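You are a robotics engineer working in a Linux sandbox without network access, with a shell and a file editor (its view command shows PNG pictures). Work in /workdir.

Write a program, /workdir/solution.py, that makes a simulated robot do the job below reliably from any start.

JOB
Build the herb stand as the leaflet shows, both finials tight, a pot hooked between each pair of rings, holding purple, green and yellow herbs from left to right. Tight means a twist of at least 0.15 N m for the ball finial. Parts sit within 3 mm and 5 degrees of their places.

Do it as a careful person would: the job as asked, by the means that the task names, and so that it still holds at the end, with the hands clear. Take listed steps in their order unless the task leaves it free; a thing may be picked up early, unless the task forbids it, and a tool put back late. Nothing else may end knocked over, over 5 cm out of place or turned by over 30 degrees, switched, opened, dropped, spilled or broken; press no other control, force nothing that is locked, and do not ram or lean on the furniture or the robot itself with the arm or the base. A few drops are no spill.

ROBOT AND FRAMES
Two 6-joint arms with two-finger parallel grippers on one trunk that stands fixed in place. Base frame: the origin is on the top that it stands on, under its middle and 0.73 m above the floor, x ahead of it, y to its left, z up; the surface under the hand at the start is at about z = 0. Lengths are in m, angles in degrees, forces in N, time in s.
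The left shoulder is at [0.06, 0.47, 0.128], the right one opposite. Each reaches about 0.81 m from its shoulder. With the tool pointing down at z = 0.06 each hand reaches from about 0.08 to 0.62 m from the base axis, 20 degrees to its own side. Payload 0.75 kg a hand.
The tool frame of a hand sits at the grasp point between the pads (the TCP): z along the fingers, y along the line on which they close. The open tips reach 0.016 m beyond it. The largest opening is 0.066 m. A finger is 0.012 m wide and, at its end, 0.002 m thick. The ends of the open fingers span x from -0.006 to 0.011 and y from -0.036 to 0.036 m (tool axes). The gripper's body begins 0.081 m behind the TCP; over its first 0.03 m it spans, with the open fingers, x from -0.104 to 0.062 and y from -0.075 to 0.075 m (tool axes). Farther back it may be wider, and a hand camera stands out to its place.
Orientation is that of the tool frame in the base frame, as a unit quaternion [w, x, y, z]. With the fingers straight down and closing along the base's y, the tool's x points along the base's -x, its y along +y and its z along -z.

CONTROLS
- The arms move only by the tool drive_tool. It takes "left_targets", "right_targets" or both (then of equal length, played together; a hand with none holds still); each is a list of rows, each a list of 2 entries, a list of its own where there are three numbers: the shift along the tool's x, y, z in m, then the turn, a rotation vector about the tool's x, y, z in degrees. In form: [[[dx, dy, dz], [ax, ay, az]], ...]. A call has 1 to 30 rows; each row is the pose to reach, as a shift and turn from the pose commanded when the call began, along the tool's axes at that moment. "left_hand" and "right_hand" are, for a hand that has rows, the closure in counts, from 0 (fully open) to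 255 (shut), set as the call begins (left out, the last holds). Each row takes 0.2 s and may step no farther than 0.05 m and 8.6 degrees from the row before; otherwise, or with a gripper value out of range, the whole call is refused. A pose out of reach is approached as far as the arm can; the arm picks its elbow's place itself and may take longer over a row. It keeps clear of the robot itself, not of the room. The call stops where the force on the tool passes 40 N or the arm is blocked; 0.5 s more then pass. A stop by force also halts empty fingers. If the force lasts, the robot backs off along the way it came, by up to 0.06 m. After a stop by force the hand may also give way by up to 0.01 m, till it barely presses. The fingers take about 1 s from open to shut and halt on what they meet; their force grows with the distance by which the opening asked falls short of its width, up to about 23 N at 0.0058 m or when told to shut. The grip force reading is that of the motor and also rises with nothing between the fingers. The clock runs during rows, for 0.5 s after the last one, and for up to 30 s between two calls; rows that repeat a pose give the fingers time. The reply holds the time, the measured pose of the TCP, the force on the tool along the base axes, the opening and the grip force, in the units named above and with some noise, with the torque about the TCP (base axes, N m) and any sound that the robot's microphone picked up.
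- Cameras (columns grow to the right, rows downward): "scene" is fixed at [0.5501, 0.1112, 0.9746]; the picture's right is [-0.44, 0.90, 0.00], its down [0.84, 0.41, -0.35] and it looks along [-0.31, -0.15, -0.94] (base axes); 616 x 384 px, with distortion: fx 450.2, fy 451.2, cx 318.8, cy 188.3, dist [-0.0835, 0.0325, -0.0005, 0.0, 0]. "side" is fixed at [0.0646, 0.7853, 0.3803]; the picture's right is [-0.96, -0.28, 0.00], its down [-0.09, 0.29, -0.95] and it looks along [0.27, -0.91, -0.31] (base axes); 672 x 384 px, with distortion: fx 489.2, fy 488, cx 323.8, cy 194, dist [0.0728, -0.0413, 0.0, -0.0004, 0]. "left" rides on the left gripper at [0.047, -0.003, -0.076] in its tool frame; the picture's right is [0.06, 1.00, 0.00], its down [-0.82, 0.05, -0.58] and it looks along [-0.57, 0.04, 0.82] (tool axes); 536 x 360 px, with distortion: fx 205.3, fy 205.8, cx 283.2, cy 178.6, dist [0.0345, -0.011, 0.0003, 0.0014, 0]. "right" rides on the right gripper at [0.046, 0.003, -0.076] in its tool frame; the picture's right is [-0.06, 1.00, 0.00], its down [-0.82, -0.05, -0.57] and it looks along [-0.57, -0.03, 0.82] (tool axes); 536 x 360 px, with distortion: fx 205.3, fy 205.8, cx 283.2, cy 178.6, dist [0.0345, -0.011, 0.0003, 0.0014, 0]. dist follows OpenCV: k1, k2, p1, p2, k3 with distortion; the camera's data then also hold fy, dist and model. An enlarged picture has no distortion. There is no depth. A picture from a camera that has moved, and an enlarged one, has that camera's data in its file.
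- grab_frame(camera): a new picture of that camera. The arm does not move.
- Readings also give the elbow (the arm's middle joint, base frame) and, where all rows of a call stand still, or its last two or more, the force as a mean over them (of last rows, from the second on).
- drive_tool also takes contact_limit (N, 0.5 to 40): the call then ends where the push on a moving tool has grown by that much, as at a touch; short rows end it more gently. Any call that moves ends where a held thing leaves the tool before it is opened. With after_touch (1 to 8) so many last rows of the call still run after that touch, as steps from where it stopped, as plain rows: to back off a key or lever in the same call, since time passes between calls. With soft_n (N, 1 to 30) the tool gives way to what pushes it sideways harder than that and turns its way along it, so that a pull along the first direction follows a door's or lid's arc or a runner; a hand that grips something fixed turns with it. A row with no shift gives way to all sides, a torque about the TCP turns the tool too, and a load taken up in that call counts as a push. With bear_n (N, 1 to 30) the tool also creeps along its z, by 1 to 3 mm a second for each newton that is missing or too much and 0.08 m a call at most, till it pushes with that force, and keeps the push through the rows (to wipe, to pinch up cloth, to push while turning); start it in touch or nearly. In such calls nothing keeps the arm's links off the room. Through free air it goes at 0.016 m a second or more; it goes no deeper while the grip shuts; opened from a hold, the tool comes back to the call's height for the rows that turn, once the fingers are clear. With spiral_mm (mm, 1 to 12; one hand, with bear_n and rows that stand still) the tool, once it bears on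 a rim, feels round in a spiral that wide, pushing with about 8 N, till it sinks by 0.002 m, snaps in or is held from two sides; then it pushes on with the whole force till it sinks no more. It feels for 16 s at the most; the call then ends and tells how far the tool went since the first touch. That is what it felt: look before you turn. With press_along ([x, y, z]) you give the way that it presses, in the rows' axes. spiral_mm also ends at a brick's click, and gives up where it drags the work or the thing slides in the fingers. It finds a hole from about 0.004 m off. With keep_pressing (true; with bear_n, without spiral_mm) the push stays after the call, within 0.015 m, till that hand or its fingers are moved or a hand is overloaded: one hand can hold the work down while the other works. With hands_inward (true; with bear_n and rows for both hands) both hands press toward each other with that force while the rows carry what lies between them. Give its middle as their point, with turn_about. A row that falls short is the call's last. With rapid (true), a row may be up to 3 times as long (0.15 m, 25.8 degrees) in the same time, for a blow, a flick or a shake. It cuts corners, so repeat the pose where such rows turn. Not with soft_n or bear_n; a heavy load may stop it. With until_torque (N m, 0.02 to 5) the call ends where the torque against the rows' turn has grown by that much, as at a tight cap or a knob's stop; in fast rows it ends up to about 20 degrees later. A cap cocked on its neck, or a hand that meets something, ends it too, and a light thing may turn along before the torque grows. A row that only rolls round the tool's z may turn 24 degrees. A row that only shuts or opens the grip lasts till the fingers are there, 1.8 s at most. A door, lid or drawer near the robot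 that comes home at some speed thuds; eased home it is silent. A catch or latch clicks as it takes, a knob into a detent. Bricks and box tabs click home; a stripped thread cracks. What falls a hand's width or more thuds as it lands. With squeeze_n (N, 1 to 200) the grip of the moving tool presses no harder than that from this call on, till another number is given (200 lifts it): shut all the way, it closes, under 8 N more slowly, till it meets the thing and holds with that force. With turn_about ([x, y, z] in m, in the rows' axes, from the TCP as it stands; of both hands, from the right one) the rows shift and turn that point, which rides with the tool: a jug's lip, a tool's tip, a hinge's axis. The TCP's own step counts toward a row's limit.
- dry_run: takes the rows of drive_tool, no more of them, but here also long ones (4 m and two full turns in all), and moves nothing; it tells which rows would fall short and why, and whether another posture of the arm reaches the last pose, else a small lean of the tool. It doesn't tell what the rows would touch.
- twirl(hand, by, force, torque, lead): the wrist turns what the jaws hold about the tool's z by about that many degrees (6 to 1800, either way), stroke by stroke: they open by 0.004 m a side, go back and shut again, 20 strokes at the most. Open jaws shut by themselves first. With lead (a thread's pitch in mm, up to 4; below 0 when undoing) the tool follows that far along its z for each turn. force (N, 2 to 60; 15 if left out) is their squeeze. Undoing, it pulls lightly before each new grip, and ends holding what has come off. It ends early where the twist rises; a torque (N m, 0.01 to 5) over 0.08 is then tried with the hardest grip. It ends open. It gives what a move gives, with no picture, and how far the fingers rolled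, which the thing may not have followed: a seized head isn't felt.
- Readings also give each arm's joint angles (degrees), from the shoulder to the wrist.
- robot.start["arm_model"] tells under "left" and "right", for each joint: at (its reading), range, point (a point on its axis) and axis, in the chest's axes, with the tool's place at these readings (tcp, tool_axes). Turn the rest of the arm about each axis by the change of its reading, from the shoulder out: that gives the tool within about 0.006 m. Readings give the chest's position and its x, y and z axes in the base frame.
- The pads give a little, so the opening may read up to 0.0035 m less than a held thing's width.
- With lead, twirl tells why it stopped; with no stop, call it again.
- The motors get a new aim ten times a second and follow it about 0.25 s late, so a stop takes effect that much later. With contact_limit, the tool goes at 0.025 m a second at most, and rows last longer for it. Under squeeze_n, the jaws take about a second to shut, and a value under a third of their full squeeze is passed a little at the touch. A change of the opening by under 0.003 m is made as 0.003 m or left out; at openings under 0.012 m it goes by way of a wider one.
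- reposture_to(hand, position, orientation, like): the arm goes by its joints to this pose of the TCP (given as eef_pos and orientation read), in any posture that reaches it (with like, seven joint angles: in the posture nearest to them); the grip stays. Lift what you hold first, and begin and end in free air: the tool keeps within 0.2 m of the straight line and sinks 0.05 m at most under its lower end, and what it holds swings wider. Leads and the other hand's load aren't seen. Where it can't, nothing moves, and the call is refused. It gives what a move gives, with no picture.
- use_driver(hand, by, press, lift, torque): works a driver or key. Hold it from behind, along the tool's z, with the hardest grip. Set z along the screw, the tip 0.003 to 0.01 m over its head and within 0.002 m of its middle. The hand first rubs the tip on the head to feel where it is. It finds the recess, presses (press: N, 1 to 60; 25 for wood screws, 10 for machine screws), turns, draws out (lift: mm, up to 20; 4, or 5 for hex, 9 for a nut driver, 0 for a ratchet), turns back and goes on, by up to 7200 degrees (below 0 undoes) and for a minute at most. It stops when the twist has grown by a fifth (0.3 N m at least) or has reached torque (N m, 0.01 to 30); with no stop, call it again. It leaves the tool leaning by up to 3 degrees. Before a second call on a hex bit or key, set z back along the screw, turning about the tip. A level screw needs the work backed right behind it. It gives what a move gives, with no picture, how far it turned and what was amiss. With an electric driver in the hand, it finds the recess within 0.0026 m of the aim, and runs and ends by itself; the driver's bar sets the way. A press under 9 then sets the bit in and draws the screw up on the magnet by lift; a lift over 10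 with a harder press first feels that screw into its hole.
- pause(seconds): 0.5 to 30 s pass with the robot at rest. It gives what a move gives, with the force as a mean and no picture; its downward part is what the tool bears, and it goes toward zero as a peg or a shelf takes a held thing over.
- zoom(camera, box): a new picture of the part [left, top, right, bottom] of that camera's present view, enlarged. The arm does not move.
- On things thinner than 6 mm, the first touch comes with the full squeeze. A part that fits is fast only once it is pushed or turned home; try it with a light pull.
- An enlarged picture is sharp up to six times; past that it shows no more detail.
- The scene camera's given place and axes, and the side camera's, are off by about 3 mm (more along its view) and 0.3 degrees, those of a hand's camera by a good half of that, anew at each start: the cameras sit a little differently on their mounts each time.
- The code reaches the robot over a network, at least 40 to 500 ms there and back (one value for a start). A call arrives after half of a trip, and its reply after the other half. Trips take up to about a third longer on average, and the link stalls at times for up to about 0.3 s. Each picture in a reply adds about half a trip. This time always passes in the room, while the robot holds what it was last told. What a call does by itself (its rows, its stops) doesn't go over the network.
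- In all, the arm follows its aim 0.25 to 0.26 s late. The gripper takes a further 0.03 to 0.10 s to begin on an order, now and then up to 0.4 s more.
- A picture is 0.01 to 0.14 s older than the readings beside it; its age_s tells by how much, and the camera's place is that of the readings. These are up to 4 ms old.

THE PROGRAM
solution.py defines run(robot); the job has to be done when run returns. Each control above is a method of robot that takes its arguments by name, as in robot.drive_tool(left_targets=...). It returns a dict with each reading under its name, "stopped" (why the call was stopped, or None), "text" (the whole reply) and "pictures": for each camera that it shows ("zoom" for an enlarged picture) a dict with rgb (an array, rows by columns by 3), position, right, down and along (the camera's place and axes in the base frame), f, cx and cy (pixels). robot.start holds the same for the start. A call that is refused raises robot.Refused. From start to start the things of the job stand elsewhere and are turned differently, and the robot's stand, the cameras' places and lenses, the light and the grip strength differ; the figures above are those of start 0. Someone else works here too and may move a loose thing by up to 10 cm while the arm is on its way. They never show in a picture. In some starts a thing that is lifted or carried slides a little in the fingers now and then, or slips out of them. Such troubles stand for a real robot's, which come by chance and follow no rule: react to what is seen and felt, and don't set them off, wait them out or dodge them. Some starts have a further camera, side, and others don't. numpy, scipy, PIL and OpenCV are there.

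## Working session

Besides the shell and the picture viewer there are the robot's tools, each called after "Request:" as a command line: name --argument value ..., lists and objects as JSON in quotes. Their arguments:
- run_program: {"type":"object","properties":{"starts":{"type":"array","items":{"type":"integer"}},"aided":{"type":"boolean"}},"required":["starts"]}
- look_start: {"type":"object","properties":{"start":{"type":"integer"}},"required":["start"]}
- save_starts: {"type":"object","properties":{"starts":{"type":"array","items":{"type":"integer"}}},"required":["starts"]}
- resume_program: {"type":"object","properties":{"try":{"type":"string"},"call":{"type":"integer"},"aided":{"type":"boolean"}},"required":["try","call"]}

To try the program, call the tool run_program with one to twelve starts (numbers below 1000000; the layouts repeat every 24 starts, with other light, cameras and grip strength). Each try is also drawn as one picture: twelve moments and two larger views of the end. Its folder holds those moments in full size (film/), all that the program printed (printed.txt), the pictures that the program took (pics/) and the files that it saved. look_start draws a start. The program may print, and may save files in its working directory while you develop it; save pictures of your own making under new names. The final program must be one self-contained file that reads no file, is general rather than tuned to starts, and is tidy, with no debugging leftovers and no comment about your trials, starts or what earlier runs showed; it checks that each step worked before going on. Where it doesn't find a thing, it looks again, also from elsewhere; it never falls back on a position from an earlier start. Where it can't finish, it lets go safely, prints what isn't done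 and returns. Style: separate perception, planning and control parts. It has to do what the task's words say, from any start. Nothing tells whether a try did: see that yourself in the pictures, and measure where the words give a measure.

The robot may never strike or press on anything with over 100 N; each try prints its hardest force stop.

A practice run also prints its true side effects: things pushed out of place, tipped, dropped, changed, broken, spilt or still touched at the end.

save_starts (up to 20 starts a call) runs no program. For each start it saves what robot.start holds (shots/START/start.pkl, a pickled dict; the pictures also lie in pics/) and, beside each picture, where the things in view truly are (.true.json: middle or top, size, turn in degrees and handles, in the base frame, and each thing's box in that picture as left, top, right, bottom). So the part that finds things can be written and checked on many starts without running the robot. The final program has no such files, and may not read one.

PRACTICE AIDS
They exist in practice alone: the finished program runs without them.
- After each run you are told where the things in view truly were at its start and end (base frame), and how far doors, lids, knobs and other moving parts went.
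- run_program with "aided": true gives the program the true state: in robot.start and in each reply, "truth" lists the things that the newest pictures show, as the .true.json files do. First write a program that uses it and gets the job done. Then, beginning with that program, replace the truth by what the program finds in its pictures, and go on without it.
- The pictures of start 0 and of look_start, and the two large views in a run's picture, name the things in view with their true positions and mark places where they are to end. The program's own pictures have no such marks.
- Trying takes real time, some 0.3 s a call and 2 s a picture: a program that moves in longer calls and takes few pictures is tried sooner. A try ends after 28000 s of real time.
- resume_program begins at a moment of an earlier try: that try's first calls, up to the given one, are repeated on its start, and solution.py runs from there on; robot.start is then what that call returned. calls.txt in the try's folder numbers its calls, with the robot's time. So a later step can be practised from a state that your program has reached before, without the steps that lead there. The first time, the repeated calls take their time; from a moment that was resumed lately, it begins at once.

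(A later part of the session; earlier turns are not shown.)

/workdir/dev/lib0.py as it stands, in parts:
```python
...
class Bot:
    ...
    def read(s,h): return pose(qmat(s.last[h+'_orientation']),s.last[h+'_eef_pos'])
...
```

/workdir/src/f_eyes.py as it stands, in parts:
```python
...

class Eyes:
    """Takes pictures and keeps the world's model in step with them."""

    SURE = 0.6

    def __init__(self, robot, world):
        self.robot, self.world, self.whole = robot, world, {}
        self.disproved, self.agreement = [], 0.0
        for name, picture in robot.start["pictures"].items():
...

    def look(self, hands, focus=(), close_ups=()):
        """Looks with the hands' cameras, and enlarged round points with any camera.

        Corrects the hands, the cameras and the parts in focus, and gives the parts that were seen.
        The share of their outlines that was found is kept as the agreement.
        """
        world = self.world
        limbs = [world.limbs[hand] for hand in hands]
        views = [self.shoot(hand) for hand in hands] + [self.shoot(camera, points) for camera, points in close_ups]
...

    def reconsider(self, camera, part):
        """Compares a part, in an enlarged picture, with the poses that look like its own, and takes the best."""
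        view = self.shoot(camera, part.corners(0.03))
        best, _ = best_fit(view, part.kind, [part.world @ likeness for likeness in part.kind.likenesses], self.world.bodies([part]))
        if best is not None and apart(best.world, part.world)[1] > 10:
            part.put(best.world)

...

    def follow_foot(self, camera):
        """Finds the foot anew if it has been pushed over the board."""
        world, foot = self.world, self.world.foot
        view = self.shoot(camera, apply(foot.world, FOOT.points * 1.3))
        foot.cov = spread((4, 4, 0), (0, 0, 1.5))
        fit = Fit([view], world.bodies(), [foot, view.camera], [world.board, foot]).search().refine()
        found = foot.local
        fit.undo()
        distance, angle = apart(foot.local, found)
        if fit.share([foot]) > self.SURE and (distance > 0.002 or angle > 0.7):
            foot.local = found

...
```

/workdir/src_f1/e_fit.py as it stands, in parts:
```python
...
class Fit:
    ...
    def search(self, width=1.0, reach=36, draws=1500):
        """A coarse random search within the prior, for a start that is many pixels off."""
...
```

```bash
cd /workdir; rm -f v/m.png; cd runs/036_start158/ov; python3 ../../../mont.py ../../../v/m.png 4 0.75 304_look2.jpg 304_look3.jpg 304_look4.jpg 304_look5.jpg 316_look2.jpg 316_look3.jpg 316_look4.jpg 316_look5.jpg 340_look2.jpg 340_look3.jpg 340_look4.jpg 340_look5.jpg; cd /workdir; sed -n 80,135p src/b_solids.py
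```

```text
    return Solid(points, UNKNOWN, shown=False)


BOTH = (1, -1)
BOARD_TOP, FOOT_TOP = 8.0, 28.0
SOCKET_X, SOCKET_Y, SOCKET_TOP, SLOT_X, SLOT_TOP = 25.0, 145.0, 56.0, -40.0, 40.0
HOLDER_X, HOLDER_Y, HOLDER_TOP, PLATE_HOLDER_X, BEARER_TOP = 80.0, 225.0, 33.0, 115.0, 17.9
COLLAR_TOP, SHOULDER, STUD_TOP, EYE_HEIGHT = 69.0, 130.0, 156.0, 16.0
RINGS, POT_PLACES = (14, 74, 102), (88.0, 0.0, -88.0)
POT_RIM, HOOK_X, HOOK_UNDERSIDE, BALL_MIDDLE = 58.2, 37.5, 78.8, 23.0

TABLE = Shape([Solid(box(20, 0, 360, 580, -30, 0), PINE, shown=False)])
BOUNDS = Shape([hidden(box(0, -655, 700, 50, -30, 900)), hidden(box(435, 0, 50, 700, -30, 900)), hidden(box(0, 0, 900, 900, -30, 0))])
PLINTHS = Shape([hidden(lathe([(56, 0), (56, 60), (40, 130)], sides=10)),
                 hidden(np.concatenate([lathe([(28, 120)], sides=8), lathe([(70, 700)], at=(-240, 0, 0), sides=8)]))]
                + [hidden(lathe(profile, at=(60, s * 470, 0), sides=10)) for s in BOTH
                   for profile in ([(112, 0), (112, 18)], [(68, 0), (68, 85), (58, 220)])]
                + [hidden(box(-60, s * 470, 70, 62, 0, 60)) for s in BOTH])
BOARD = Shape([Solid(box(-20, 0, 155, 360, BOARD_TOP - 0.3, BOARD_TOP), WHITE),
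               Solid(box(PLATE_HOLDER_X, 0, 12.2, 34.9, 7, 19.9), PINE), hidden(box(PLATE_HOLDER_X, 0, 5.5, 34.95, 7, 19.95))]
              + [Solid(box(HOLDER_X, s * HOLDER_Y, 19.9, 19.9, 7, HOLDER_TOP), PINE) for s in BOTH]
              + [hidden(box(HOLDER_X, s * HOLDER_Y, 9, 9, 30, HOLDER_TOP + 0.05)) for s in BOTH]
              + [Solid(box(-124.8, s * 44, 44.8, 5, 7, BEARER_TOP), PINE) for s in BOTH], richness=2)
FOOT = Shape([Solid(box(0, 0, 60, 175, 8.2, FOOT_TOP, 2.4), BROWN)]
             + [Solid(box(*wall, FOOT_TOP - 0.3, SLOT_TOP, 0.5), BLACK) for s in BOTH
                for wall in ((SLOT_X + s * 6.6, 0, 3, 49.9), (SLOT_X, s * 46.9, 4.1, 3))]
             + [Solid(box(SOCKET_X, s * SOCKET_Y, 22, 22, 27, FOOT_TOP + 0.35), BLACK) for s in BOTH]
             + [Solid(box(SOCKET_X, s * SOCKET_Y, 12.55, 12.55, 26, SOCKET_TOP, 0.4), BLACK) for s in BOTH], richness=3)
LEAFLET = Shape([Solid(strip([(-96.5, 2), (-94, 0), (58, 263), (55.5, 265)], 210), PAPER),
                 hidden(strip([(-85, 0), (96, 0), (48, 235)], 185))])
POST = Shape([Solid(box(0, 0, 7, 7, 0, SHOULDER - 0.5, 0.5), BLACK), Solid(box(0, 0, 10.9, 10.9, 65.5, COLLAR_TOP), BLACK),
              Solid(lathe([(3.8, 120), (3.8, STUD_TOP - 0.8), (2.8, STUD_TOP + 0.2)], sides=16), STEEL)])
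PLATE = Shape([Solid(box(0, 0, 3, 43, 0, 36, 0.6), BLACK)])
SQUARE_RAIL = Shape([Solid(box(0, 0, 6, 134, -7.2, 7.2), BLACK)]
                    + [Solid(box(*wall, -7.9, 7.9), BLACK) for s, t in itertools.product(BOTH, BOTH)
                       for wall in ((t * 9.8, s * SOCKET_Y, 2.15, 11.95), (0, s * SOCKET_Y + t * 9.8, 11.95, 2.15))], richness=2)
ROUND_RAIL = Shape([Solid(lathe([(5.9, -136), (5.9, 136)], axis=1), BLACK)]
                   + [Solid(lathe([(11, -8), (11, 8)], at=(0, s * SOCKET_Y, 0)), BLACK) for s in BOTH]
                   + [Solid(lathe([(6, -2), (7.8, -0.7), (7.8, 0.7), (6, 2)], 1, (0, s * y, 0), 16), BRASS)
                      for s in BOTH for y in RINGS], richness=2)
FINIAL = Shape([Solid(lathe([(11.2, 0), (9.1, 13)]), BLACK),
                Solid(lathe([(9.1, 13), (13.5, 18.1), (14, 27.7), (11.4, 33.3), (6.4, 36.4), (0.5, 37)]), BLACK)])
POT = Shape([Solid(lathe([(20.5, 0), (27.8, POT_RIM - 1.5)]), STEEL),
             Solid(lathe([(28.4, POT_RIM - 1.5), (28.4, POT_RIM)], sides=32), RIM),
             Solid(lathe([(25, POT_RIM - 1), (25, POT_RIM + 0.05)], sides=32), HOLLOW)]
            + [Solid(strip(profile, 9.9), STEEL) for profile in (
                [(28.1, 1.5), (30.9, 1.5), (30.9, 79), (28.1, 79)], [(28.1, 79), (31, 82.1), (44, 82.1), (46.8, 79)],
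                [(46.8, 79), (44, 79), (44, 67), (46.8, 67)], [(44, 67), (46.8, 67), (49.4, 63.7), (47.2, 62.7)])])
HERB = Shape([Solid(lathe([(16.3, 0), (22.2, 47)]), CLAY),
              Solid(lathe([(21, 48), (23.7, 62), (23.7, 86), (16, 100), (3.5, 104.5)], sides=12), LEAF)])

# The gripper in tool axes; a finger is given from its pad's face.
BLADE = np.array([(7.75, 0.15, 17.1), (7.75, 1.8, 17.1), (-2.15, 0.15, 17.1), (-2.15, 1.8, 17.1), (-24.5, 6.1, -48.4),
                  (-23.5, 16.1, -48.4), (19.1, 7.5, -38.4), (19.1, 25.1, -38.4)])
KNUCKLE = np.concatenate([lathe([(11.5, 4), (11.5, 27)], 1, (21.5, 0, -56), 8), box(2, 18, 28, 10, -81, -58)])
FINGERS = {s: Shape([Solid(BLADE * [1, s, 1], BLACK), hidden(KNUCKLE * [1, s, 1])]) for s in BOTH}
```

View /workdir/v/m.png

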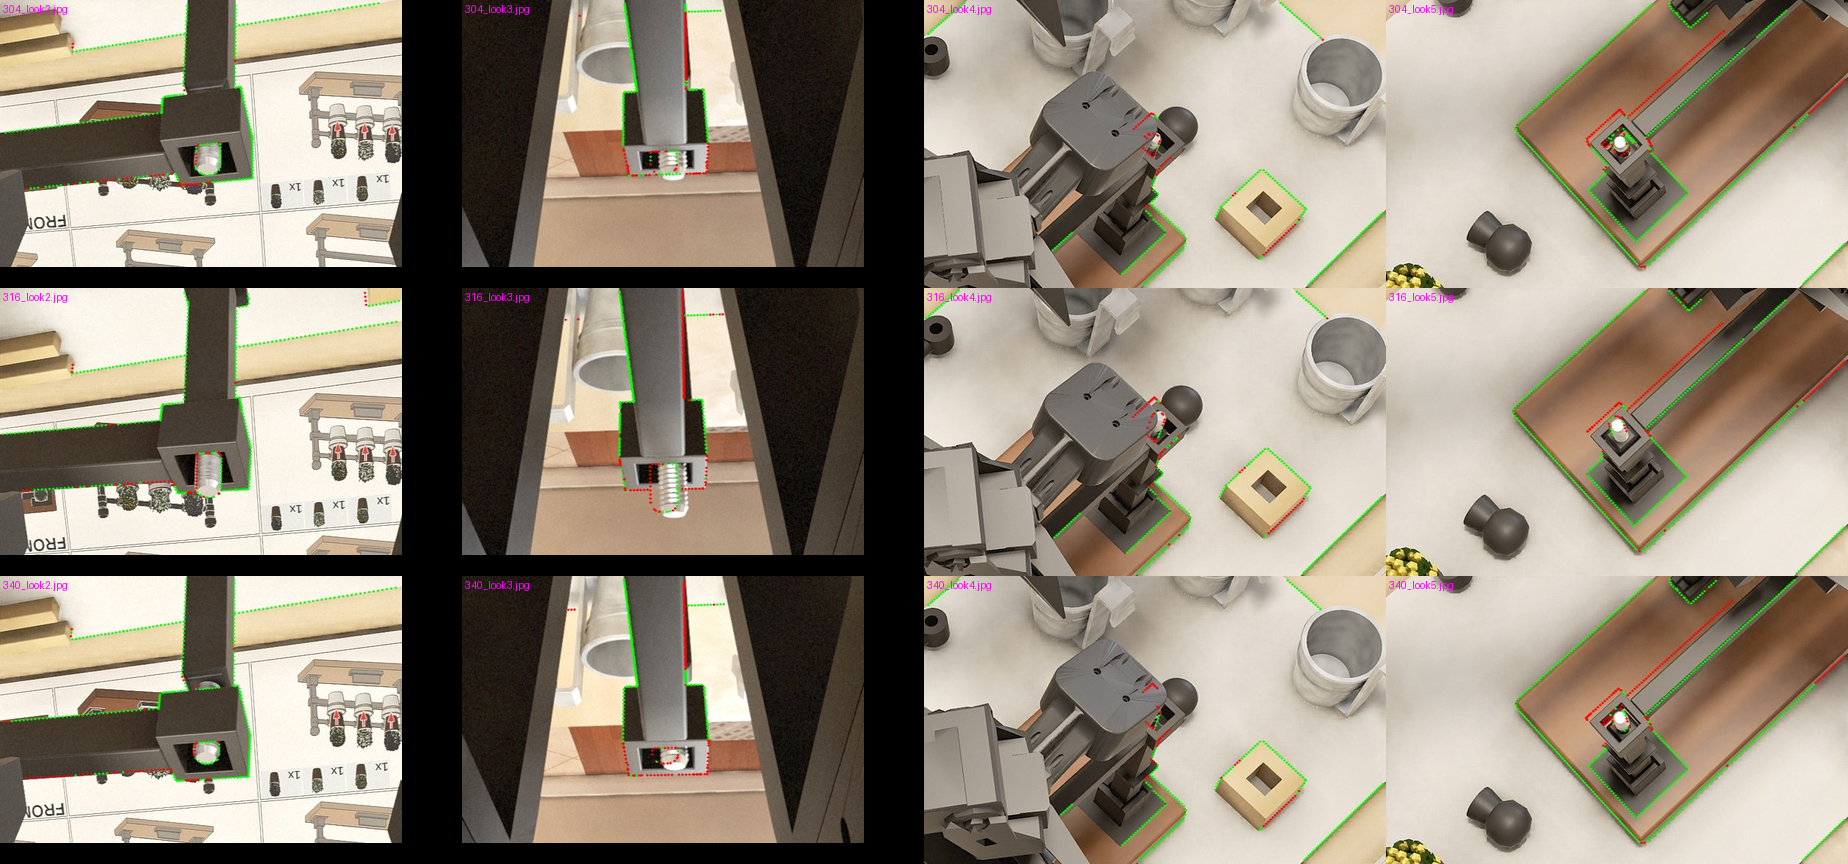

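```bash
cd /workdir; cat src/e_fit.py; sed -n 1,150p src/f_eyes.py
```

```text
# ======================================================================================
# Perception: pictures, and fitting the outlines of known shapes to them
# ======================================================================================

TONE_COLOURS = np.array([[32, 30, 30], [140, 82, 55], [185, 182, 180], [200, 165, 112], [140, 138, 140], [175, 125, 45],
                         [190, 190, 192], [110, 110, 112], [70, 52, 40], [70, 75, 50], [190, 187, 185],
                         [150, 140, 135], [0, 0, 0]], float)
EDGE_NOISE = 0.7
ROUGHNESS = np.where(np.arange(UNKNOWN + 1) == LEAF, 2.0, 0.1) * MM


def contrast_tables():
    """For each tone against each other: the step in log colour, its direction, and whether it may go either way."""
    step = np.log(TONE_COLOURS[None] + 14) - np.log(TONE_COLOURS[:, None] + 14)
    size, way, either = np.linalg.norm(step, axis=2), unit(step), np.zeros(step.shape[:2], bool)
    for bright, other in itertools.product((STEEL, RIM), (WHITE, PINE, STEEL, HOLLOW, PAPER, PALE)):
        if (bright, other) != (RIM, HOLLOW):
            for pair in ((bright, other), (other, bright)):
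                either[pair], size[pair], way[pair] = True, 0.6, unit([1, 1, 1])
    size[UNKNOWN] = size[:, UNKNOWN] = size[[BROWN, WHITE, PINE, BRASS], PALE] = size[STEEL, STEEL] = 0
    size[PAPER, [PALE, WHITE]] = 0
    size[np.ix_([BLACK, CLAY, LEAF], [BLACK, CLAY, LEAF])] = 0
    return size, way, either


CONTRAST, CONTRAST_WAY, EITHER_WAY = contrast_tables()


class View:
    """A picture together with the node of the camera that took it."""

    def __init__(self, picture, camera):
        self.rgb = np.asarray(picture["rgb"], np.float32)
        self.camera = camera
        self.f = np.array([picture["f"], picture.get("fy", picture["f"])], float)
        self.centre = np.array([picture["cx"], picture["cy"]], float)
        self.dist = np.array(picture.get("dist", np.zeros(5)), float)
        self.size = np.array(self.rgb.shape[1::-1], float)
        self.smooth = cv2.GaussianBlur(self.rgb, (0, 0), 0.6)

    def project(self, points):
        """Pixels of points in the world, and their depths."""
        p = apply(inverse(self.camera.world), points)
        depth = p[..., 2]
        xy = np.clip(p[..., :2] / np.maximum(depth, 1e-4)[..., None], -1.9, 1.9)
        x, y = xy[..., 0], xy[..., 1]
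        k1, k2, p1, p2, k3 = self.dist
        r2 = np.minimum(x * x + y * y, 3.2)
        gain = 1 + r2 * (k1 + r2 * (k2 + r2 * k3))
        bent = np.stack([x * gain + 2 * p1 * x * y + p2 * (r2 + 2 * x * x),
                         y * gain + p1 * (r2 + 2 * y * y) + 2 * p2 * x * y], -1)
        return bent * self.f + self.centre, depth

    def inside(self, pixels, margin=0.0):
        return np.all((pixels >= margin) & (pixels <= self.size - 1 - margin), axis=-1)

    def ray(self, pixel):
        """The direction in the world in which a pixel looks."""
        k = np.array([[self.f[0], 0, self.centre[0]], [0, self.f[1], self.centre[1]], [0, 0, 1]])
        xy = cv2.undistortPoints(np.array(pixel, float).reshape(-1, 1, 2), k, self.dist)[:, 0]
        rays = unit(np.c_[xy, np.ones(len(xy))]) @ self.camera.world[:3, :3].T
        return rays.reshape(np.shape(pixel)[:-1] + (3,))

    def sample(self, pixels, image=None):
        grid = np.asarray(pixels, np.float32)
        flat = grid.reshape(-1, 2)
        flat = np.concatenate([flat, np.zeros((-len(flat) % 512, 2), np.float32)]).reshape(-1, 512, 2)
        image = self.smooth if image is None else image
        got = cv2.remap(image, flat, None, cv2.INTER_LINEAR, borderMode=cv2.BORDER_REPLICATE)
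        return got.reshape((-1,) + image.shape[2:])[:grid.size // 2].reshape(grid.shape[:-1] + image.shape[2:])


class Outline:
    """Points on the outlines that a view should show, with the contrast expected at each."""

    def __init__(self, view, bodies, watched, spacing=4.0, most=260):
        self.view = view
        eye = view.camera.world[:3, 3]
        found = [self._silhouette(body, eye, spacing, most) for body in watched]
        self.bodies = list(watched)
        self.owner = np.concatenate([np.full(len(f[0]), k) for k, f in enumerate(found)])
        self.points, self.outward, self.tone = (np.concatenate(a) for a in zip(*found))
        world, outward = self._world()
        reach = np.linalg.norm(world - eye, axis=1)
        step = outward * (reach * 1.5 / view.f[0])[:, None]
        n = len(world)
        rays = unit(np.concatenate([world - 0.25 * step, world + step, world + 2.2 * step]) - eye)
        depth, tone = cast(eye, rays, bodies)
        beyond = tone[n:2 * n]
        keep = (depth[:n] > reach - 0.006) & (tone[:n] == self.tone) & (depth[n:2 * n] > reach - 0.004)
        keep &= (beyond == tone[2 * n:]) & (CONTRAST[self.tone, beyond] > 0)
        self.beyond, self.slop = beyond, np.hypot(1, ROUGHNESS[self.tone] * view.f[0] / reach / EDGE_NOISE)
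        self._select(keep)

    def _select(self, keep):
        for name in ("owner", "points", "outward", "tone", "beyond", "slop"):
            setattr(self, name, getattr(self, name)[keep])

    def _silhouette(self, body, eye, spacing, most):
        shape, world = body.shape, body.world
        o = apply(inverse(world), eye)
        front = shape.planes[:, :3] @ o + shape.planes[:, 3] > 0
        edges = np.flatnonzero((front[shape.edge_faces[:, 0]] != front[shape.edge_faces[:, 1]]) & shape.edge_shown)
        a, b = shape.edge_ends[edges, 0], shape.edge_ends[edges, 1]
        near = np.maximum(np.minimum(np.linalg.norm(a - o, axis=1), np.linalg.norm(b - o, axis=1)), 0.05)
        near = np.minimum(near, np.maximum(np.linalg.norm((a + b) / 2 - o, axis=1), 0.05))
        count = np.linalg.norm(np.cross(b - a, unit((a + b) / 2 - o)), axis=1) / near * self.view.f[0] / spacing
        total = np.concatenate([[0], np.cumsum(np.minimum(count, 600))])
        marks = np.arange(0.5, total[-1])
        k = np.searchsorted(total, marks) - 1
        share = (marks - total[k]) / (total[k + 1] - total[k])
        points = a[k] + (b - a)[k] * share[:, None]
        pixels, depth = self.view.project(apply(world, points))
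        seen = np.flatnonzero((depth > 0.02) & self.view.inside(pixels, 3))
        seen = seen[np.linspace(0, len(seen) - 1, min(len(seen), most * shape.richness)).astype(int)]
        k, points = k[seen], points[seen]
        solid = shape.edge_solid[edges[k]]
        outward = unit(np.cross(a[k] - o, b[k] - o))
        outward *= np.sign(np.sum(outward * (points - shape.centres[solid]), 1))[:, None]
        return points, outward, shape.tones[solid]

    def _world(self):
        points, outward = np.zeros_like(self.points), np.zeros_like(self.points)
        for k, body in enumerate(self.bodies):
            mine, world = self.owner == k, body.world
            points[mine] = apply(world, self.points[mine])
            outward[mine] = self.outward[mine] @ world[:3, :3].T
        return points, outward

    def linearise(self, free):
        """Pixels, normals, and how each point moves along its normal with each free node's twist.

        A normal is one pixel long, or longer where the outline is rough.
        """
        world, outward = self._world()
        pixels = self.view.project(world)[0]
        eps = 1e-5
        flow = np.stack([(self.view.project(world + eps * axis)[0] - pixels) / eps for axis in np.eye(3)], -1)
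        along = np.cross(outward, world - self.view.camera.world[:3, 3])
        tangent = unit(np.einsum("nij,nj->ni", flow, along))
        normal = np.c_[tangent[:, 1], -tangent[:, 0]]
        normal *= np.sign(np.einsum("ni,nij,nj->n", normal, flow, outward))[:, None]
        gain = np.einsum("ni,nij->nj", normal, flow)
        jacobian = np.zeros((len(world), 6 * len(free)))
        carriers = self.view.camera.chain()
        for k, node in enumerate(free):
            moves = np.array([float(node in b.chain()) for b in self.bodies]) - float(node in carriers)
            t = node.world
            block = np.c_[gain @ t[:3, :3], np.cross(world - t[:3, 3], gain) @ t[:3, :3]]
            jacobian[:, 6 * k:6 * k + 6] = block * moves[self.owner][:, None]
        return pixels, normal * self.slop[:, None], jacobian / self.slop[:, None]

    def profiles(self, pixels, normal, reach):
        """Along each normal, in halves of its length: the slope of the colour, and how like an outline it is."""
        offsets = np.arange(-2 * reach - 2, 2 * reach + 3) * 0.5
        spots = pixels[:, None] + normal[:, None] * offsets[None, :, None]
        side = np.c_[normal[:, 1], -normal[:, 0]][:, None] * 0.8
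        colour = (self.view.sample(spots + side) + self.view.sample(spots - side)) / 2
        way = CONTRAST_WAY[self.tone, self.beyond]
        slope = np.einsum("nkc,nc->nk", colour[:, 3:-1] - colour[:, 1:-3], way)
        logs = np.log(colour + 14)
        jump = np.einsum("nkc,nc->nk", logs[:, 4:] - logs[:, :-4], way)
        either = EITHER_WAY[self.tone, self.beyond]
        slope[either], jump[either] = np.abs(slope[either]), np.abs(jump[either])
        like = np.clip(jump / (0.36 * CONTRAST[self.tone, self.beyond])[:, None], 0, 1.0)
        return slope, like * self.view.inside(spots[:, 2:-2], 1)


class Fit:
    """Adjusts the free nodes until the watched shapes' outlines lie on the edges in the views."""

    def __init__(self, views, bodies, free, watched=None):
        self.views, self.bodies, self.free = views, bodies, free
        self.watched = [b for b in (bodies if watched is None else watched) if b.shape.edge_shown.any()]
        self.start = [n.local.copy() for n in free]
        self.prior = np.zeros((6 * len(free),) * 2)
        for k, node in enumerate(free):
            self.prior[6 * k:6 * k + 6, 6 * k:6 * k + 6] = node.cov + 1e-14 * np.eye(6)
        self.cov = self.prior
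        self.matched, self.expected = {}, {}

    def _offset(self):
        return np.concatenate([twist_to(s, n.local) for s, n in zip(self.start, self.free)])

    def _move(self, step):
        for k, node in enumerate(self.free):
            node.local = nudge(node.local, step[6 * k:6 * k + 6])

    def _outlines(self, spacing):
        outlines = [Outline(v, self.bodies, self.watched, spacing) for v in self.views]
        return [o for o in outlines if len(o.points)]

    def search(self, width=1.0, reach=36, draws=1500):
        """A coarse random search within the prior, for a start that is many pixels off."""
        rng = np.random.default_rng(0)
        jacobians, likes = [], []
        for outline in self._outlines(7.0):
            pixels, normal, jacobian = outline.linearise(self.free)
            jacobians.append(jacobian)
            likes.append(outline.profiles(pixels, normal, reach)[1])
        if not jacobians:
            return self
        jacobian, like = np.concatenate(jacobians).astype(np.float32), np.concatenate(likes).astype(np.float32)
        rows = np.arange(len(like))[None] * like.shape[1]
        offset, precision = self._offset(), np.linalg.inv(self.prior)
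        mean, cov = np.zeros(len(offset)), self.prior * width ** 2
        for _ in range(7):
            blur = np.clip(0.3 * math.sqrt(np.median(np.sum(jacobian @ cov * jacobian, 1))), 0.7, 6)
            wide = cv2.dilate(like, np.ones((1, 2 * int(blur) + 1), np.uint8))
            wide = cv2.GaussianBlur(wide, (int(12 * blur) | 1, 1), 2 * blur)
            steps = mean + rng.standard_normal((draws, len(mean))) @ np.linalg.cholesky(cov + 1e-14 * np.eye(len(mean))).T
            steps[0] = mean
            index = np.clip(2 * (steps.astype(np.float32) @ jacobian.T + reach) + 0.5, 0, like.shape[1] - 1).astype(int)
            total = steps + offset
            score = wide.ravel()[rows + index].sum(1) - 0.7 * np.sum(total @ precision * total, 1)
            elite = steps[np.argsort(-score)[:draws // 30]]
            mean, cov = elite.mean(0), 1.5 * np.cov(elite.T) + 0.02 * cov
        self._move(mean)
        return self

    def refine(self, reaches=(6, 4, 3, 2)):
        precision = np.linalg.inv(self.prior)
        for round_, reach in enumerate(reaches):
            if round_ != len(reaches) - 1 or round_ == 0:
                outlines = self._outlines(4.0)
            if not outlines:
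                return self
            parts = [self._measure(o, reach) for o in outlines]
            jacobian, miss, trust = (np.concatenate(a) for a in zip(*parts))
            offset = self._offset()
            step = np.zeros(len(offset))
            for limit in np.geomspace(reach + 1, max(0.45 * reach, 1.2), 5):
                left = miss - jacobian @ step
                weight = trust * np.clip(1 - (left / limit) ** 2, 0, 1) ** 2 / EDGE_NOISE ** 2
                information = jacobian.T @ (jacobian * weight[:, None]) + precision
                step = np.linalg.solve(information, jacobian.T @ (weight * miss) - precision @ offset)
            self._move(step)
        self.cov = np.linalg.inv(information)
        self.left, self.trust, self.outlines = miss - jacobian @ step, trust, outlines
        good = (trust > 0.25) & (np.abs(self.left) < 1.2)
        owner = np.concatenate([o.owner for o in outlines])
        self.expected = {b: int(np.sum(owner == k)) for k, b in enumerate(self.watched)}
        self.matched = {b: int(np.sum(good[owner == k])) for k, b in enumerate(self.watched)}
        return self

    def _measure(self, outline, reach):
        pixels, normal, jacobian = outline.linearise(self.free)
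        slope, like = outline.profiles(pixels, normal, reach + 1)
        offsets = np.arange(-2 * reach - 2, 2 * reach + 3) * 0.5
        peak = np.zeros(slope.shape, bool)
        peak[:, 1:-1] = (slope[:, 1:-1] >= slope[:, :-2]) & (slope[:, 1:-1] > slope[:, 2:])
        merit = peak * like * np.sqrt(np.maximum(slope, 0)) * np.exp(-0.5 * (offsets / (reach + 1)) ** 2)
        k = np.clip(merit.argmax(1), 1, len(offsets) - 2)
        n = np.arange(len(k))
        before, at, after = slope[n, k - 1], slope[n, k], slope[n, k + 1]
        fine = np.clip(0.5 * (before - after) / np.minimum(before - 2 * at + after, -1e-6), -1, 1)
        return jacobian, offsets[k] + 0.5 * fine, like[n, k] * (merit[n, k] > 0)

    def share(self, bodies=None):
        """The part of the expected outline that was found."""
        bodies = self.watched if bodies is None else bodies
        expected = sum(self.expected.get(b, 0) for b in bodies)
        return sum(self.matched.get(b, 0) for b in bodies) / max(expected, 1)

    def merit(self, body):
        """Outline points found, less a part of those that were missed."""
        return 1.7 * self.matched.get(body, 0) - 0.7 * self.expected.get(body, 0)

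    def cov_of(self, node):
        k = 6 * self.free.index(node)
        return self.cov[k:k + 6, k:k + 6]

    def undo(self):
        for node, start in zip(self.free, self.start):
            node.local = start.copy()


def hue_maps(view, bodies):
    """How well each pixel goes with each hue, leaving out what known things cover."""
    columns, rows = view.size.astype(int)
    grid = np.stack(np.meshgrid(np.arange(1, columns, 3), np.arange(1, rows, 3)), -1)
    depth, tone = cast(view.camera.world[:3, 3], view.ray(grid).reshape(-1, 3), bodies)
    tone, coarse = tone.reshape(grid.shape[:2]), view.sample(grid)
    paper = coarse[tone == WHITE] if np.sum(tone == WHITE) > 60 else coarse.reshape(-1, 3)
    paper = paper[paper.min(1) >= np.percentile(paper.min(1), 50 if np.sum(tone == WHITE) > 60 else 90)]
    colour = (view.smooth + 4) / (np.median(paper, 0) + 4).astype(np.float32)
    r, g, b = np.moveaxis(np.log(colour), -1, 0)
    light = colour.max(-1)

    def above(value, low, high):
        return np.clip((value - low) / (high - low), 0, 1)

    maps = {"purple": above(b - g, 0.15, 0.35), "yellow": above(g - b, 0.6, 0.8) * above(g - r, -0.3, -0.2) * above(light, 0.4, 0.6),
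            "green": above(g - r, 0.0, 0.15) * above(g - b, 0.15, 0.35), "dark": above(light, 0.6, 0.42),
            "brown": above(r - g, 0.15, 0.25) * above(light, 0.25, 0.35) * above(light, 1.0, 0.85), "brass": above(r - b, 0.5, 0.8),
            "grey": above(np.abs(r - b), 0.3, 0.2) * above(light, 0.85, 0.55) * above(light, 0.1, 0.2)}
    grain = 2 * int(np.clip(0.004 * view.f[0] / np.median(np.append(depth[np.isfinite(depth)], 1)) + 0.5, 1, 20)) + 1
    uneven = cv2.morphologyEx(g, cv2.MORPH_GRADIENT, cv2.getStructuringElement(cv2.MORPH_ELLIPSE, (grain, grain)))
    maps["shiny"] = above(np.abs(r - b), 0.3, 0.2) * above(light, 0.22, 0.4) * above(uneven, 0.08, 0.2)
    maps["leaf"] = np.maximum.reduce([maps["purple"], maps["yellow"], maps["green"]])
    maps["leaf"] = np.maximum(cv2.dilate(maps["leaf"], np.ones((2, 2), np.uint8)), 0.4 * maps["dark"])
    bare = np.isin(tone, (WHITE, PINE, BROWN)).astype(np.uint8)
    bare = cv2.resize(bare, None, fx=3, fy=3, interpolation=cv2.INTER_NEAREST)
    bare = np.pad(bare, ((0, 2), (0, 2)), "edge")[:rows, :columns]
    return {hue: (image * bare).astype(np.float32) for hue, image in maps.items()}


def stencil(view, kind, hues, placed):
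    """Masks of a kind's hues and of a halo round them, and where its middle lies in them."""
    pixels, depth = view.project(apply(placed, np.vstack([kind.shape.points, kind.shape.middle])))
    halo = max(2, int(round(0.005 * view.f[0] / depth[-1])))
    corner = np.round(pixels[-1] - pixels.min(0)).astype(int) + halo + 1
    pixels = pixels - pixels[-1] + corner
    label = np.zeros(np.ceil(pixels.max(0)[::-1]).astype(int) + halo + 2, np.uint8)
    first = np.cumsum([0] + [len(s.points) for s in kind.shape.solids])
    for k in np.argsort([-depth[a:b].mean() for a, b in zip(first, first[1:])]):
        hull = cv2.convexHull(np.round(pixels[first[k]:first[k + 1]] * 8).astype(np.int32))
        cv2.fillConvexPoly(label, hull, int(kind.shape.tones[k]) + 1, shift=3)
    masks = {hue: np.isin(label, [t + 1 for t, h in hues.items() if h == hue]) for hue in set(hues.values())}
    inner = np.logical_or.reduce(list(masks.values()))
    ring = (cv2.dilate(inner.astype(np.uint8), np.ones((2 * halo + 1,) * 2, np.uint8)) > 0) & ~inner
    return masks, ring, corner


def sweep(view, kind, look, maps, world, near, radius):
    """Poses, best first, at which a kind's silhouette covers its hues and is ringed by others; those at one spot share a rank."""
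    eye, found, (hues, rests) = view.camera.world[:3, 3], [], look
    tile, pad = int(min(view.f[0] * 0.16, view.size[0] / 2)), int(view.size.max())
    maps = {hue: np.pad(maps[hue], (pad, pad + tile)) for hue in set(hues.values())}
    any_hue = np.maximum.reduce(list(maps.values()))

    def land(pixel, rest):
        ray, height = view.ray(pixel), apply(rest, kind.shape.middle)[2]
        spot = eye + ray * (height - eye[2]) / min(ray[2], -1e-3)
        return eye + ray * (height + world.floor(spot, kind) - eye[2]) / min(ray[2], -1e-3)

    def put(rest, yaw, spot):
        turned = pose(rotation=turn(Z, yaw)) @ rest
        return shifted(turned, spot - apply(turned, kind.shape.middle))

    for left, top in itertools.product(range(0, int(view.size[0]), tile), range(0, int(view.size[1]), tile)):
        if any_hue[pad + top:pad + top + tile, pad + left:pad + left + tile].sum() < 8:
            continue
        for rest, headings in ((kind.rests[k], kind.headings[k]) for k in rests):
            spot = land((left + tile / 2, top + tile / 2), rest)
            away = np.linalg.norm(spot - eye)
            if np.linalg.norm((spot - near)[:2]) > radius + 0.15 * away or spot[2] > eye[2] - 0.2 * away or away < 0.1:
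                continue
            for yaw in headings:
                masks, ring, corner = stencil(view, kind, hues, put(rest, yaw, spot))
                if max(ring.shape) > pad or not ring.any():
                    continue
                x, y = pad + left - corner[0], pad + top - corner[1]
                window = np.s_[y:y + tile + ring.shape[0] - 1, x:x + tile + ring.shape[1] - 1]
                total = sum(mask.sum() for mask in masks.values())
                score = sum(cv2.matchTemplate(maps[hue][window], np.float32(mask / total), cv2.TM_CCORR) for hue, mask in masks.items())
                score = score - 0.8 * cv2.matchTemplate(any_hue[window], np.float32(ring / ring.sum()), cv2.TM_CCORR)
                for _ in range(4):
                    _, best, _, at = cv2.minMaxLoc(score)
                    cv2.circle(score, at, min(ring.shape) // 2, 0, -1)
                    if best > 0.2:
                        found.append((best, rest, yaw, (left + at[0], top + at[1])))
    kept, ranks = [], itertools.count()
    for _, rest, yaw, pixel in sorted(found, key=lambda f: -f[0])[:600]:
        spot = land(pixel, rest)
        rivals = [k for k in kept if np.linalg.norm((k[2] - spot)[:2]) < 0.03]
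        if world.at_hand(spot) and np.linalg.norm((spot - near)[:2]) < radius and len(rivals) < 4:
            if not any(k[3] is rest and abs(wrap(k[4] - yaw)) < 25 for k in rivals):
                kept.append((rivals[0][0] if rivals else next(ranks), put(rest, yaw, spot), spot, rest, yaw))
    return [k[:2] for k in kept]


def guess(view, kind, maps, world, near, radius, most=None):
    """Likely poses of a kind, taken in turn from each of its looks."""
    ranked = [entry for look in kind.looks for entry in sweep(view, kind, look, maps, world, near, radius)[:most]]
    return [placed for _, placed in sorted(ranked, key=lambda entry: entry[0])]


def tumbles(view, maps, world, near):
    """Every way in which a fallen pot may lie on the shiny patch near a point."""
    pixel, depth = view.project(near)
    grid, eye = np.stack(np.meshgrid(*map(np.arange, view.size)), -1), view.camera.world[:3, 3]
    for _ in range(4):
        weight = maps["shiny"] * (np.linalg.norm(grid - pixel, axis=-1) < 0.04 * view.f[0] / depth)
        pixel = (np.sum(grid * weight[..., None], (0, 1)) + pixel) / (weight.sum() + 1)
    floor, ray = world.floor(near, POTS), view.ray(pixel)
    spot = eye + ray * (floor + 0.025 - eye[2]) / min(ray[2], -1e-3)
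    turned = [pose(Z * floor, turn(Z, yaw)) @ rest for rest in POTS.rests[1:] for yaw in range(0, 360, 15)]
    return [shifted(t, (spot - apply(t, POT.centres[0])) * [1, 1, 0]) for t in turned]


def best_fit(view, kind, guesses, bodies):
    """Fits a kind from each guessed pose; gives the best part and how well it fits, from 0 to 1."""
    best, best_merit, matched, expected = None, -np.inf, 0, 1
    for placed in guesses:
        part = Part(kind, placed)
        part.doubt_on_floor(4, 3 if kind in RAILS else 12, rocking=2)
        fit = Fit([view], bodies + [part], [part], [part]).search(draws=600).refine((5, 3, 2))
        if fit.expected.get(part, 0) >= 15 and fit.merit(part) > best_merit:
            best, best_merit, matched, expected = part, fit.merit(part), fit.matched[part], fit.expected[part]
    unhidden = 0 if best is None else len(Outline(view, [b for b in bodies if b.shape is TABLE] + [best], [best]).points)
    return best, matched / max(expected, 0.7 * unhidden)


def on_its_side(view, rail):
    """Whether a square rail's eyes are seen from above and yet show nothing lighter than its bar."""
    def brightness(y):
        patch = [(dx, y + dy, 0) for dx in (-3, 0, 3) for dy in (-3, 0, 3)]
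        return view.sample(view.project(apply(rail.world, np.array(patch) * MM))[0]).mean(-1).max()

    steep = angle_between(view.camera.world[:3, 3] - rail.middle, Z) < 35
    return steep and all(brightness(s * SOCKET_Y) < 1.3 * brightness(s * 110) for s in BOTH)


def recognise(view, kind, guesses, world):
    """The part that fits a view best, from guessed poses and then from the poses that look like the best of them."""
    part, share = best_fit(view, kind, guesses, world.bodies())
    if part is None or share < 0.25:
        return part, share
    if kind is SQUARE_RAILS and on_its_side(view, part):
        part.local = part.local @ pose(rotation=turn(Y, 90))
    others = [part.local @ likeness for likeness in kind.likenesses]
    if kind in RAILS or (kind in (POSTS, PLATES) and not part.upright):
        others = [world.lay(kind, other, view.camera.world[:3, 3]) for other in others or [part.local]]
    return best_fit(view, kind, [part.local] + others, world.bodies()) if others else (part, share)
```

```bash
cd /workdir; sed -n 1,215p src/d_world.py
```

```text
class Node:
    """A pose to be estimated: a hand, a camera or a thing, perhaps riding on another."""

    margin = 0.0

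    def __init__(self, local, cov=None, parent=None, shape=None):
        self.local, self.cov, self.parent, self.shape = local.copy(), cov, parent, shape

    @property
    def world(self):
        return self.local if self.parent is None else self.parent.world @ self.local

    def put(self, world):
        self.local = world if self.parent is None else inverse(self.parent.world) @ world

    def chain(self):
        return [self] + (self.parent.chain() if self.parent else [])

    def doubt(self, frame, shift_mm, turn_deg):
        """Sets the uncertainty, given along and about the axes of some frame in the world."""
        t = inverse(self.world) @ frame
        carry = np.block([[t[:3, :3], np.cross(t[:3, 3], t[:3, :3].T).T], [np.zeros((3, 3)), t[:3, :3]]])
        self.cov = carry @ spread(shift_mm, turn_deg) @ carry.T


class Part(Node):
    """A part of the kit. It rides on a hand while it is held, and on the foot once it is fitted."""

    def __init__(self, kind, local):
        super().__init__(local, shape=kind.shape)
        self.kind, self.tight, self.unseen = kind, False, False
        self.colour = self.bloom = self.grasp = self.spotter = None

    @property
    def name(self):
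        return f"{self.colour} {self.kind.name}" if self.colour else self.kind.name

    @property
    def middle(self):
        return apply(self.world, self.shape.middle)

    @property
    def upright(self):
        return self.world[2, 2] > 0.9

    def corners(self, margin=0.012):
        """The corners of a box round the part, in the world."""
        half = (self.shape.high - self.shape.low) / 2 + margin
        return apply(self.world, self.shape.middle + half * box(0, 0, 1, 1, -1, 1))

    def ride_on(self, parent):
        world, self.parent = self.world, parent
        self.put(world)

    def doubt_in_hand(self, scale=1.0):
        """Uncertainty of a held thing: it may have slid and turned between the pads."""
        loose = 0.7 if self.kind in (POSTS, PLATES, *RAILS) else 2.0
        pads = self.parent.world @ pose(self.grasp.point)
        self.doubt(pads, np.array([1.5, 0.5 * loose, 1.5]) * scale, np.array([loose, 3, loose]) * scale)
        if self.kind is ROUND_RAILS:
            self.cov[4, 4] += (3 * DEG * scale) ** 2
        if self.kind is POTS:
            self.cov[5, 5] += (2 * DEG * scale) ** 2
        if self.kind.round:
            self.cov[5] = self.cov[:, 5] = 0

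    def slips(self):
        """Poses in the hand to which a held thing may have slid and swung, or for which it may have been mistaken."""
        pads, down = pose(self.grasp.point), -self.parent.world[2, :3] * [1, 0, 1]
        for slide, swing in itertools.product(np.arange(0, 0.06, 0.01), leans(60, 20)):
            local = pads @ pose(rotation=turn(Y, swing)) @ shifted(inverse(self.grasp.tool @ pads), down * slide)
            if box_distance(apply(inverse(local), self.grasp.point), self.shape.low, self.shape.high) < 0.006:
                yield local
        yield from (self.local @ likeness for likeness in self.kind.likenesses)

    def doubt_on_floor(self, shift_mm, turn_deg, rocking=1.0):
        """Uncertainty of a thing at rest: it may have slid and turned, but hardly risen or tipped, unless it leans already."""
        if self.kind is POSTS and self.upright and angle_between(self.world[:3, 2], Z) > 2.5:
            rocking *= 4
        self.doubt(pose(self.middle), (shift_mm, shift_mm, 0.3 * rocking), (0.3 * rocking, 0.3 * rocking, turn_deg))
        if self.kind is ROUND_RAILS:
            self.cov[4, 4] += (6 * DEG) ** 2
        if self.kind.round:
            self.cov[5] = self.cov[:, 5] = 0


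def camera_pose(picture):
    u, _, vt = np.linalg.svd(np.column_stack([picture["right"], picture["down"], picture["along"]]))
    return pose(picture["position"], u @ vt)


def tool_pose(reply, hand):
    w, x, y, z = reply[f"{hand}_orientation"]
    return pose(reply[f"{hand}_eef_pos"], Rotation.from_quat([x, y, z, w]).as_matrix())


class Limb:
    """Where an arm truly is. Its readings are corrected by errors that are learnt from its camera.

    The errors are an offset for each joint, a shift of the base, a shift of the tool, and a
    small rest that holds only near the posture in which it was seen.
    """

    PRIOR = np.concatenate([[1.2, 0.6, 0.6, 3.0, 1.8, 2.2], np.array([7, 7, 2, 1, 1, 1]) * MM,
                            np.full(3, 0.8 * MM), np.full(3, 0.16 * DEG)])

    def __init__(self, name, start):
        self.name = name
        self.kin = Kinematics(start["arm_model"][name], start["chest position"])
        self.error, self.cov = np.zeros(18), np.diag(self.PRIOR ** 2)
        self.read = tool_pose(start, name)
        self.given_mount = inverse(self.read) @ camera_pose(start["pictures"][name])
        self.mount_count = 1
        self.hand = Node(self.read, shape=PALM)
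        self.camera = Node(self.given_mount, spread((1.1, 1.1, 2.5), 0.15), self.hand)
        self.fingers = {s: Node(np.eye(4), parent=self.hand, shape=FINGERS[s]) for s in BOTH}
        self.links = [Node(np.eye(4), shape=UPPER_ARM), Node(np.eye(4), shape=FOREARM)]
        for body in self.bodies:
            body.margin = 0.025
        self.held = None
        self.note(self.read, start[f"{name}_finger_gap"])

    @property
    def bodies(self):
        return [self.hand, *self.fingers.values(), *self.links]

    def note(self, read, gap=None):
        """Takes in new readings."""
        distance, angle = apart(self.read, read)
        fade = np.ones(18)
        fade[12:] = math.exp(-distance / 0.25 - angle / 50)
        self.error, self.cov = self.error * fade, self.cov * np.outer(fade, fade) + np.diag((1 - fade ** 2) * self.PRIOR ** 2)
        self.read, self.q = read, self.kin.solve(read)
        if gap is not None:
            self.gap = gap
        self._refresh()

    def note_camera(self, given):
        """Takes in the place that a picture gives for the camera, which is finer and newer than the readings."""
        if self.mount_count < 25:
            self.mount_count += 1
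            self.given_mount = nudge(self.given_mount, twist_to(self.given_mount, inverse(self.read) @ given) / self.mount_count)
        self.note(given @ inverse(self.given_mount))

    def _offset(self, error):
        return nudge(pose(error[9:12]), error[12:])

    def true_pose(self, q, error=None):
        """The true tool pose for joint readings (one set or many)."""
        error = self.error if error is None else error
        return pose(error[6:9]) @ self.kin.forward(q + error[:6]) @ self._offset(error)

    def joints_for(self, tool):
        """The joint readings at which the tool truly has this pose (one or many)."""
        return self.kin.solve(pose(-self.error[6:9]) @ tool @ inverse(self._offset(self.error))) - self.error[:6]

    def elbow_and_wrist(self, q):
        elbow, wrist, _ = self.kin.links(q + self.error[:6])
        return elbow + self.error[6:9], wrist + self.error[6:9]

    def _refresh(self):
        self.hand.local = self.true_pose(self.q)
        steps = np.diag(self.PRIOR * 1e-3)
        self.gain = np.array([twist_to(self.hand.local, self.true_pose(self.q, self.error + s)) / s.sum() for s in steps]).T
        self.hand.cov = self.gain @ self.cov @ self.gain.T + spread(0.15, 0.03)
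        for s, finger in self.fingers.items():
            finger.local = pose(Y * s * self.gap / 2)
        joints = [self.kin.shoulder + self.error[6:9], *self.elbow_and_wrist(self.q)]
        across = unit(np.cross(Z, joints[2] - joints[0]))
        for link, a, b in zip(self.links, joints, joints[1:]):
            link.local = pose(a, np.column_stack([np.cross(across, unit(b - a)), across, unit(b - a)]))

    def learn(self, seen, cov):
        """Takes in the hand's pose as fitted to a picture, with the covariance that is left."""
        self._refresh()
        weight = self.cov @ self.gain.T @ np.linalg.inv(self.hand.cov)
        self.error = self.error + weight @ twist_to(self.hand.local, seen)
        self.cov = self.cov - weight @ (self.hand.cov - cov) @ weight.T
        self.error[12:] += twist_to(self.true_pose(self.q), seen)
        self._refresh()


def cast(origin, rays, bodies):
    """Distance to, and tone of, the first thing that each ray meets."""
    best = np.full(len(rays), np.inf)
    tone = np.full(len(rays), PALE)
    for body in bodies:
        back = inverse(body.world)
        o, d = apply(back, origin), rays @ back[:3, :3].T
        shape = body.shape
        to = shape.centres - o
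        along = d @ to.T
        near = (np.sum(to * to, 1) - along ** 2 < shape.radii ** 2) & (along > -shape.radii)
        for k in np.flatnonzero(near.any(0)):
            which = np.flatnonzero(near[:, k])
            planes = shape.solids[k].planes
            slope = d[which] @ planes[:, :3].T
            slope[np.abs(slope) < 1e-12] = 1e-12
            t = -(planes[:, :3] @ o + planes[:, 3]) / slope
            enter = np.where(slope < 0, t, -np.inf).max(1)
            leave = np.where(slope > 0, t, np.inf).min(1)
            hit = (enter < leave) & (enter > 0) & (enter < best[which])
            best[which[hit]] = enter[hit]
            tone[which[hit]] = shape.solids[k].tone
    return best, tone


class World:
    """What is known to stand where. The work board, once found, anchors all other places."""

    def __init__(self, start):
        self.limbs = {hand: Limb(hand, start) for hand in HANDS}
        self.plinths, self.table = Node(np.eye(4), shape=PLINTHS), Node(pose(X * 0.3), shape=TABLE)
        self.bounds = Node(np.eye(4), parent=self.table, shape=BOUNDS)
```

```bash
cd /workdir; python3 - <<'E'
s=open('/workdir/src/f_eyes.py').read()
i=s.index('class Eyes')
t=s[i:]
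import re
for name in ('__init__','shoot','close_up','look','adjust','orient','reconsider','_fit','fit','follow_foot'):
    m=re.search(r'    def '+name+r'\(.*?(?=\n    def |\Z)',t,re.S)
    if m: print(m.group(0))
print(re.findall(r'def (\w+)',t))
E
```

```text
    def __init__(self, robot, world):
        self.robot, self.world, self.whole = robot, world, {}
        self.disproved, self.agreement = [], 0.0
        for name, picture in robot.start["pictures"].items():
            camera = world.limbs[name].camera if name in HANDS else Node(camera_pose(picture), spread(3.5, 0.35))
            self.whole[name] = View(picture, camera)

    def shoot(self, camera, around=None):
        """A new view from a camera, enlarged round some points if they are given."""
        whole = self.whole[camera]
        if around is None:
            picture = self.robot.grab_frame(camera=camera)["pictures"][camera]
        else:
            pixels = np.clip(whole.project(around)[0], 0, whole.size)
            size = whole.size * np.clip(np.max((np.ptp(pixels, axis=0) + 14) / whole.size), 1 / 6, 0.9)
            corner = np.clip((pixels.min(0) + pixels.max(0) - size) / 2, 0, whole.size - size)
            picture = self.robot.zoom(camera=camera, box=np.round(np.r_[corner, corner + size]).astype(int).tolist())["pictures"]["zoom"]
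        if camera in HANDS:
            self.world.limbs[camera].note_camera(camera_pose(picture))
        return View(picture, whole.camera)

    def look(self, hands, focus=(), close_ups=()):
        """Looks with the hands' cameras, and enlarged round points with any camera.

        Corrects the hands, the cameras and the parts in focus, and gives the parts that were seen.
        The share of their outlines that was found is kept as the agreement.
        """
        world = self.world
        limbs = [world.limbs[hand] for hand in hands]
        views = [self.shoot(hand) for hand in hands] + [self.shoot(camera, points) for camera, points in close_ups]
        cameras = list({self.whole[camera].camera for camera, _ in close_ups if camera not in HANDS})
        before = {node: node.local for node in [limb.hand for limb in limbs] + list(focus)}
        for limb, view in zip(limbs, views):
            self.orient([view], limb.hand)
        seen = []
        for part in focus:
            if self.follow(views, part):
                seen.append(part)
            elif part.grasp is not None and self.find_in_hand(views, part):
                seen.append(part)
                before[part] = part.local
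        free = [limb.hand for limb in limbs] + seen
        world.foot.cov = spread((0.3, 0.3, 0), (0, 0, 0.05))
        fit = Fit(views, world.bodies(), free + cameras + [world.foot], [world.board, world.foot] + seen)
        fit.start[:len(free)] = [before[node] for node in free]
        fit.refine((4, 3, 2))
        self.agreement = fit.share(seen)
        for limb in limbs:
            limb.learn(limb.hand.local, fit.cov_of(limb.hand))
        for part in seen:
            part.cov = fit.cov_of(part)
        for camera in cameras:
            camera.cov = fit.cov_of(camera) + spread(0.1, 0.005)
        return seen

    def orient(self, views, mover):
        """Moves a hand or a fixed camera till the board and the foot lie right in its views."""
        world = self.world
        marks, start, rng = [world.board, world.foot], mover.local, np.random.default_rng(0)
        best, best_matched, best_share = start, 0, 0.0
        for attempt in range(10):
            mover.local = start
            fit = Fit(views, world.bodies(), [mover], marks)
            mover.local = nudge(start, rng.multivariate_normal(np.zeros(6), mover.cov) * min(attempt, 1.5))
            fit.search(1.0 if attempt < 3 else 2.0).refine((6, 4, 3))
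            if sum(fit.matched.values()) > best_matched:
                best, best_matched, best_share = mover.local, sum(fit.matched.values()), fit.share()
            if best_share > 0.72 or sum(fit.expected.values()) < 30:
                break
        found = best_share > 0.45 and best_matched >= 25
        mover.local = best if found else start
        return found

    def reconsider(self, camera, part):
        """Compares a part, in an enlarged picture, with the poses that look like its own, and takes the best."""
        view = self.shoot(camera, part.corners(0.03))
        best, _ = best_fit(view, part.kind, [part.world @ likeness for likeness in part.kind.likenesses], self.world.bodies([part]))
        if best is not None and apart(best.world, part.world)[1] > 10:
            part.put(best.world)

    def follow_foot(self, camera):
        """Finds the foot anew if it has been pushed over the board."""
        world, foot = self.world, self.world.foot
        view = self.shoot(camera, apply(foot.world, FOOT.points * 1.3))
        foot.cov = spread((4, 4, 0), (0, 0, 1.5))
        fit = Fit([view], world.bodies(), [foot, view.camera], [world.board, foot]).search().refine()
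        found = foot.local
        fit.undo()
        distance, angle = apart(foot.local, found)
        if fit.share([foot]) > self.SURE and (distance > 0.002 or angle > 0.7):
            foot.local = found

['__init__', 'shoot', 'faces', 'find_mounts', 'find_board', 'find_leaflet', 'orient', 'look', 'follow', 'find_in_hand', 'reconsider', 'presence', 'leans', 'follow_foot', 'doubted', 'spot']
```

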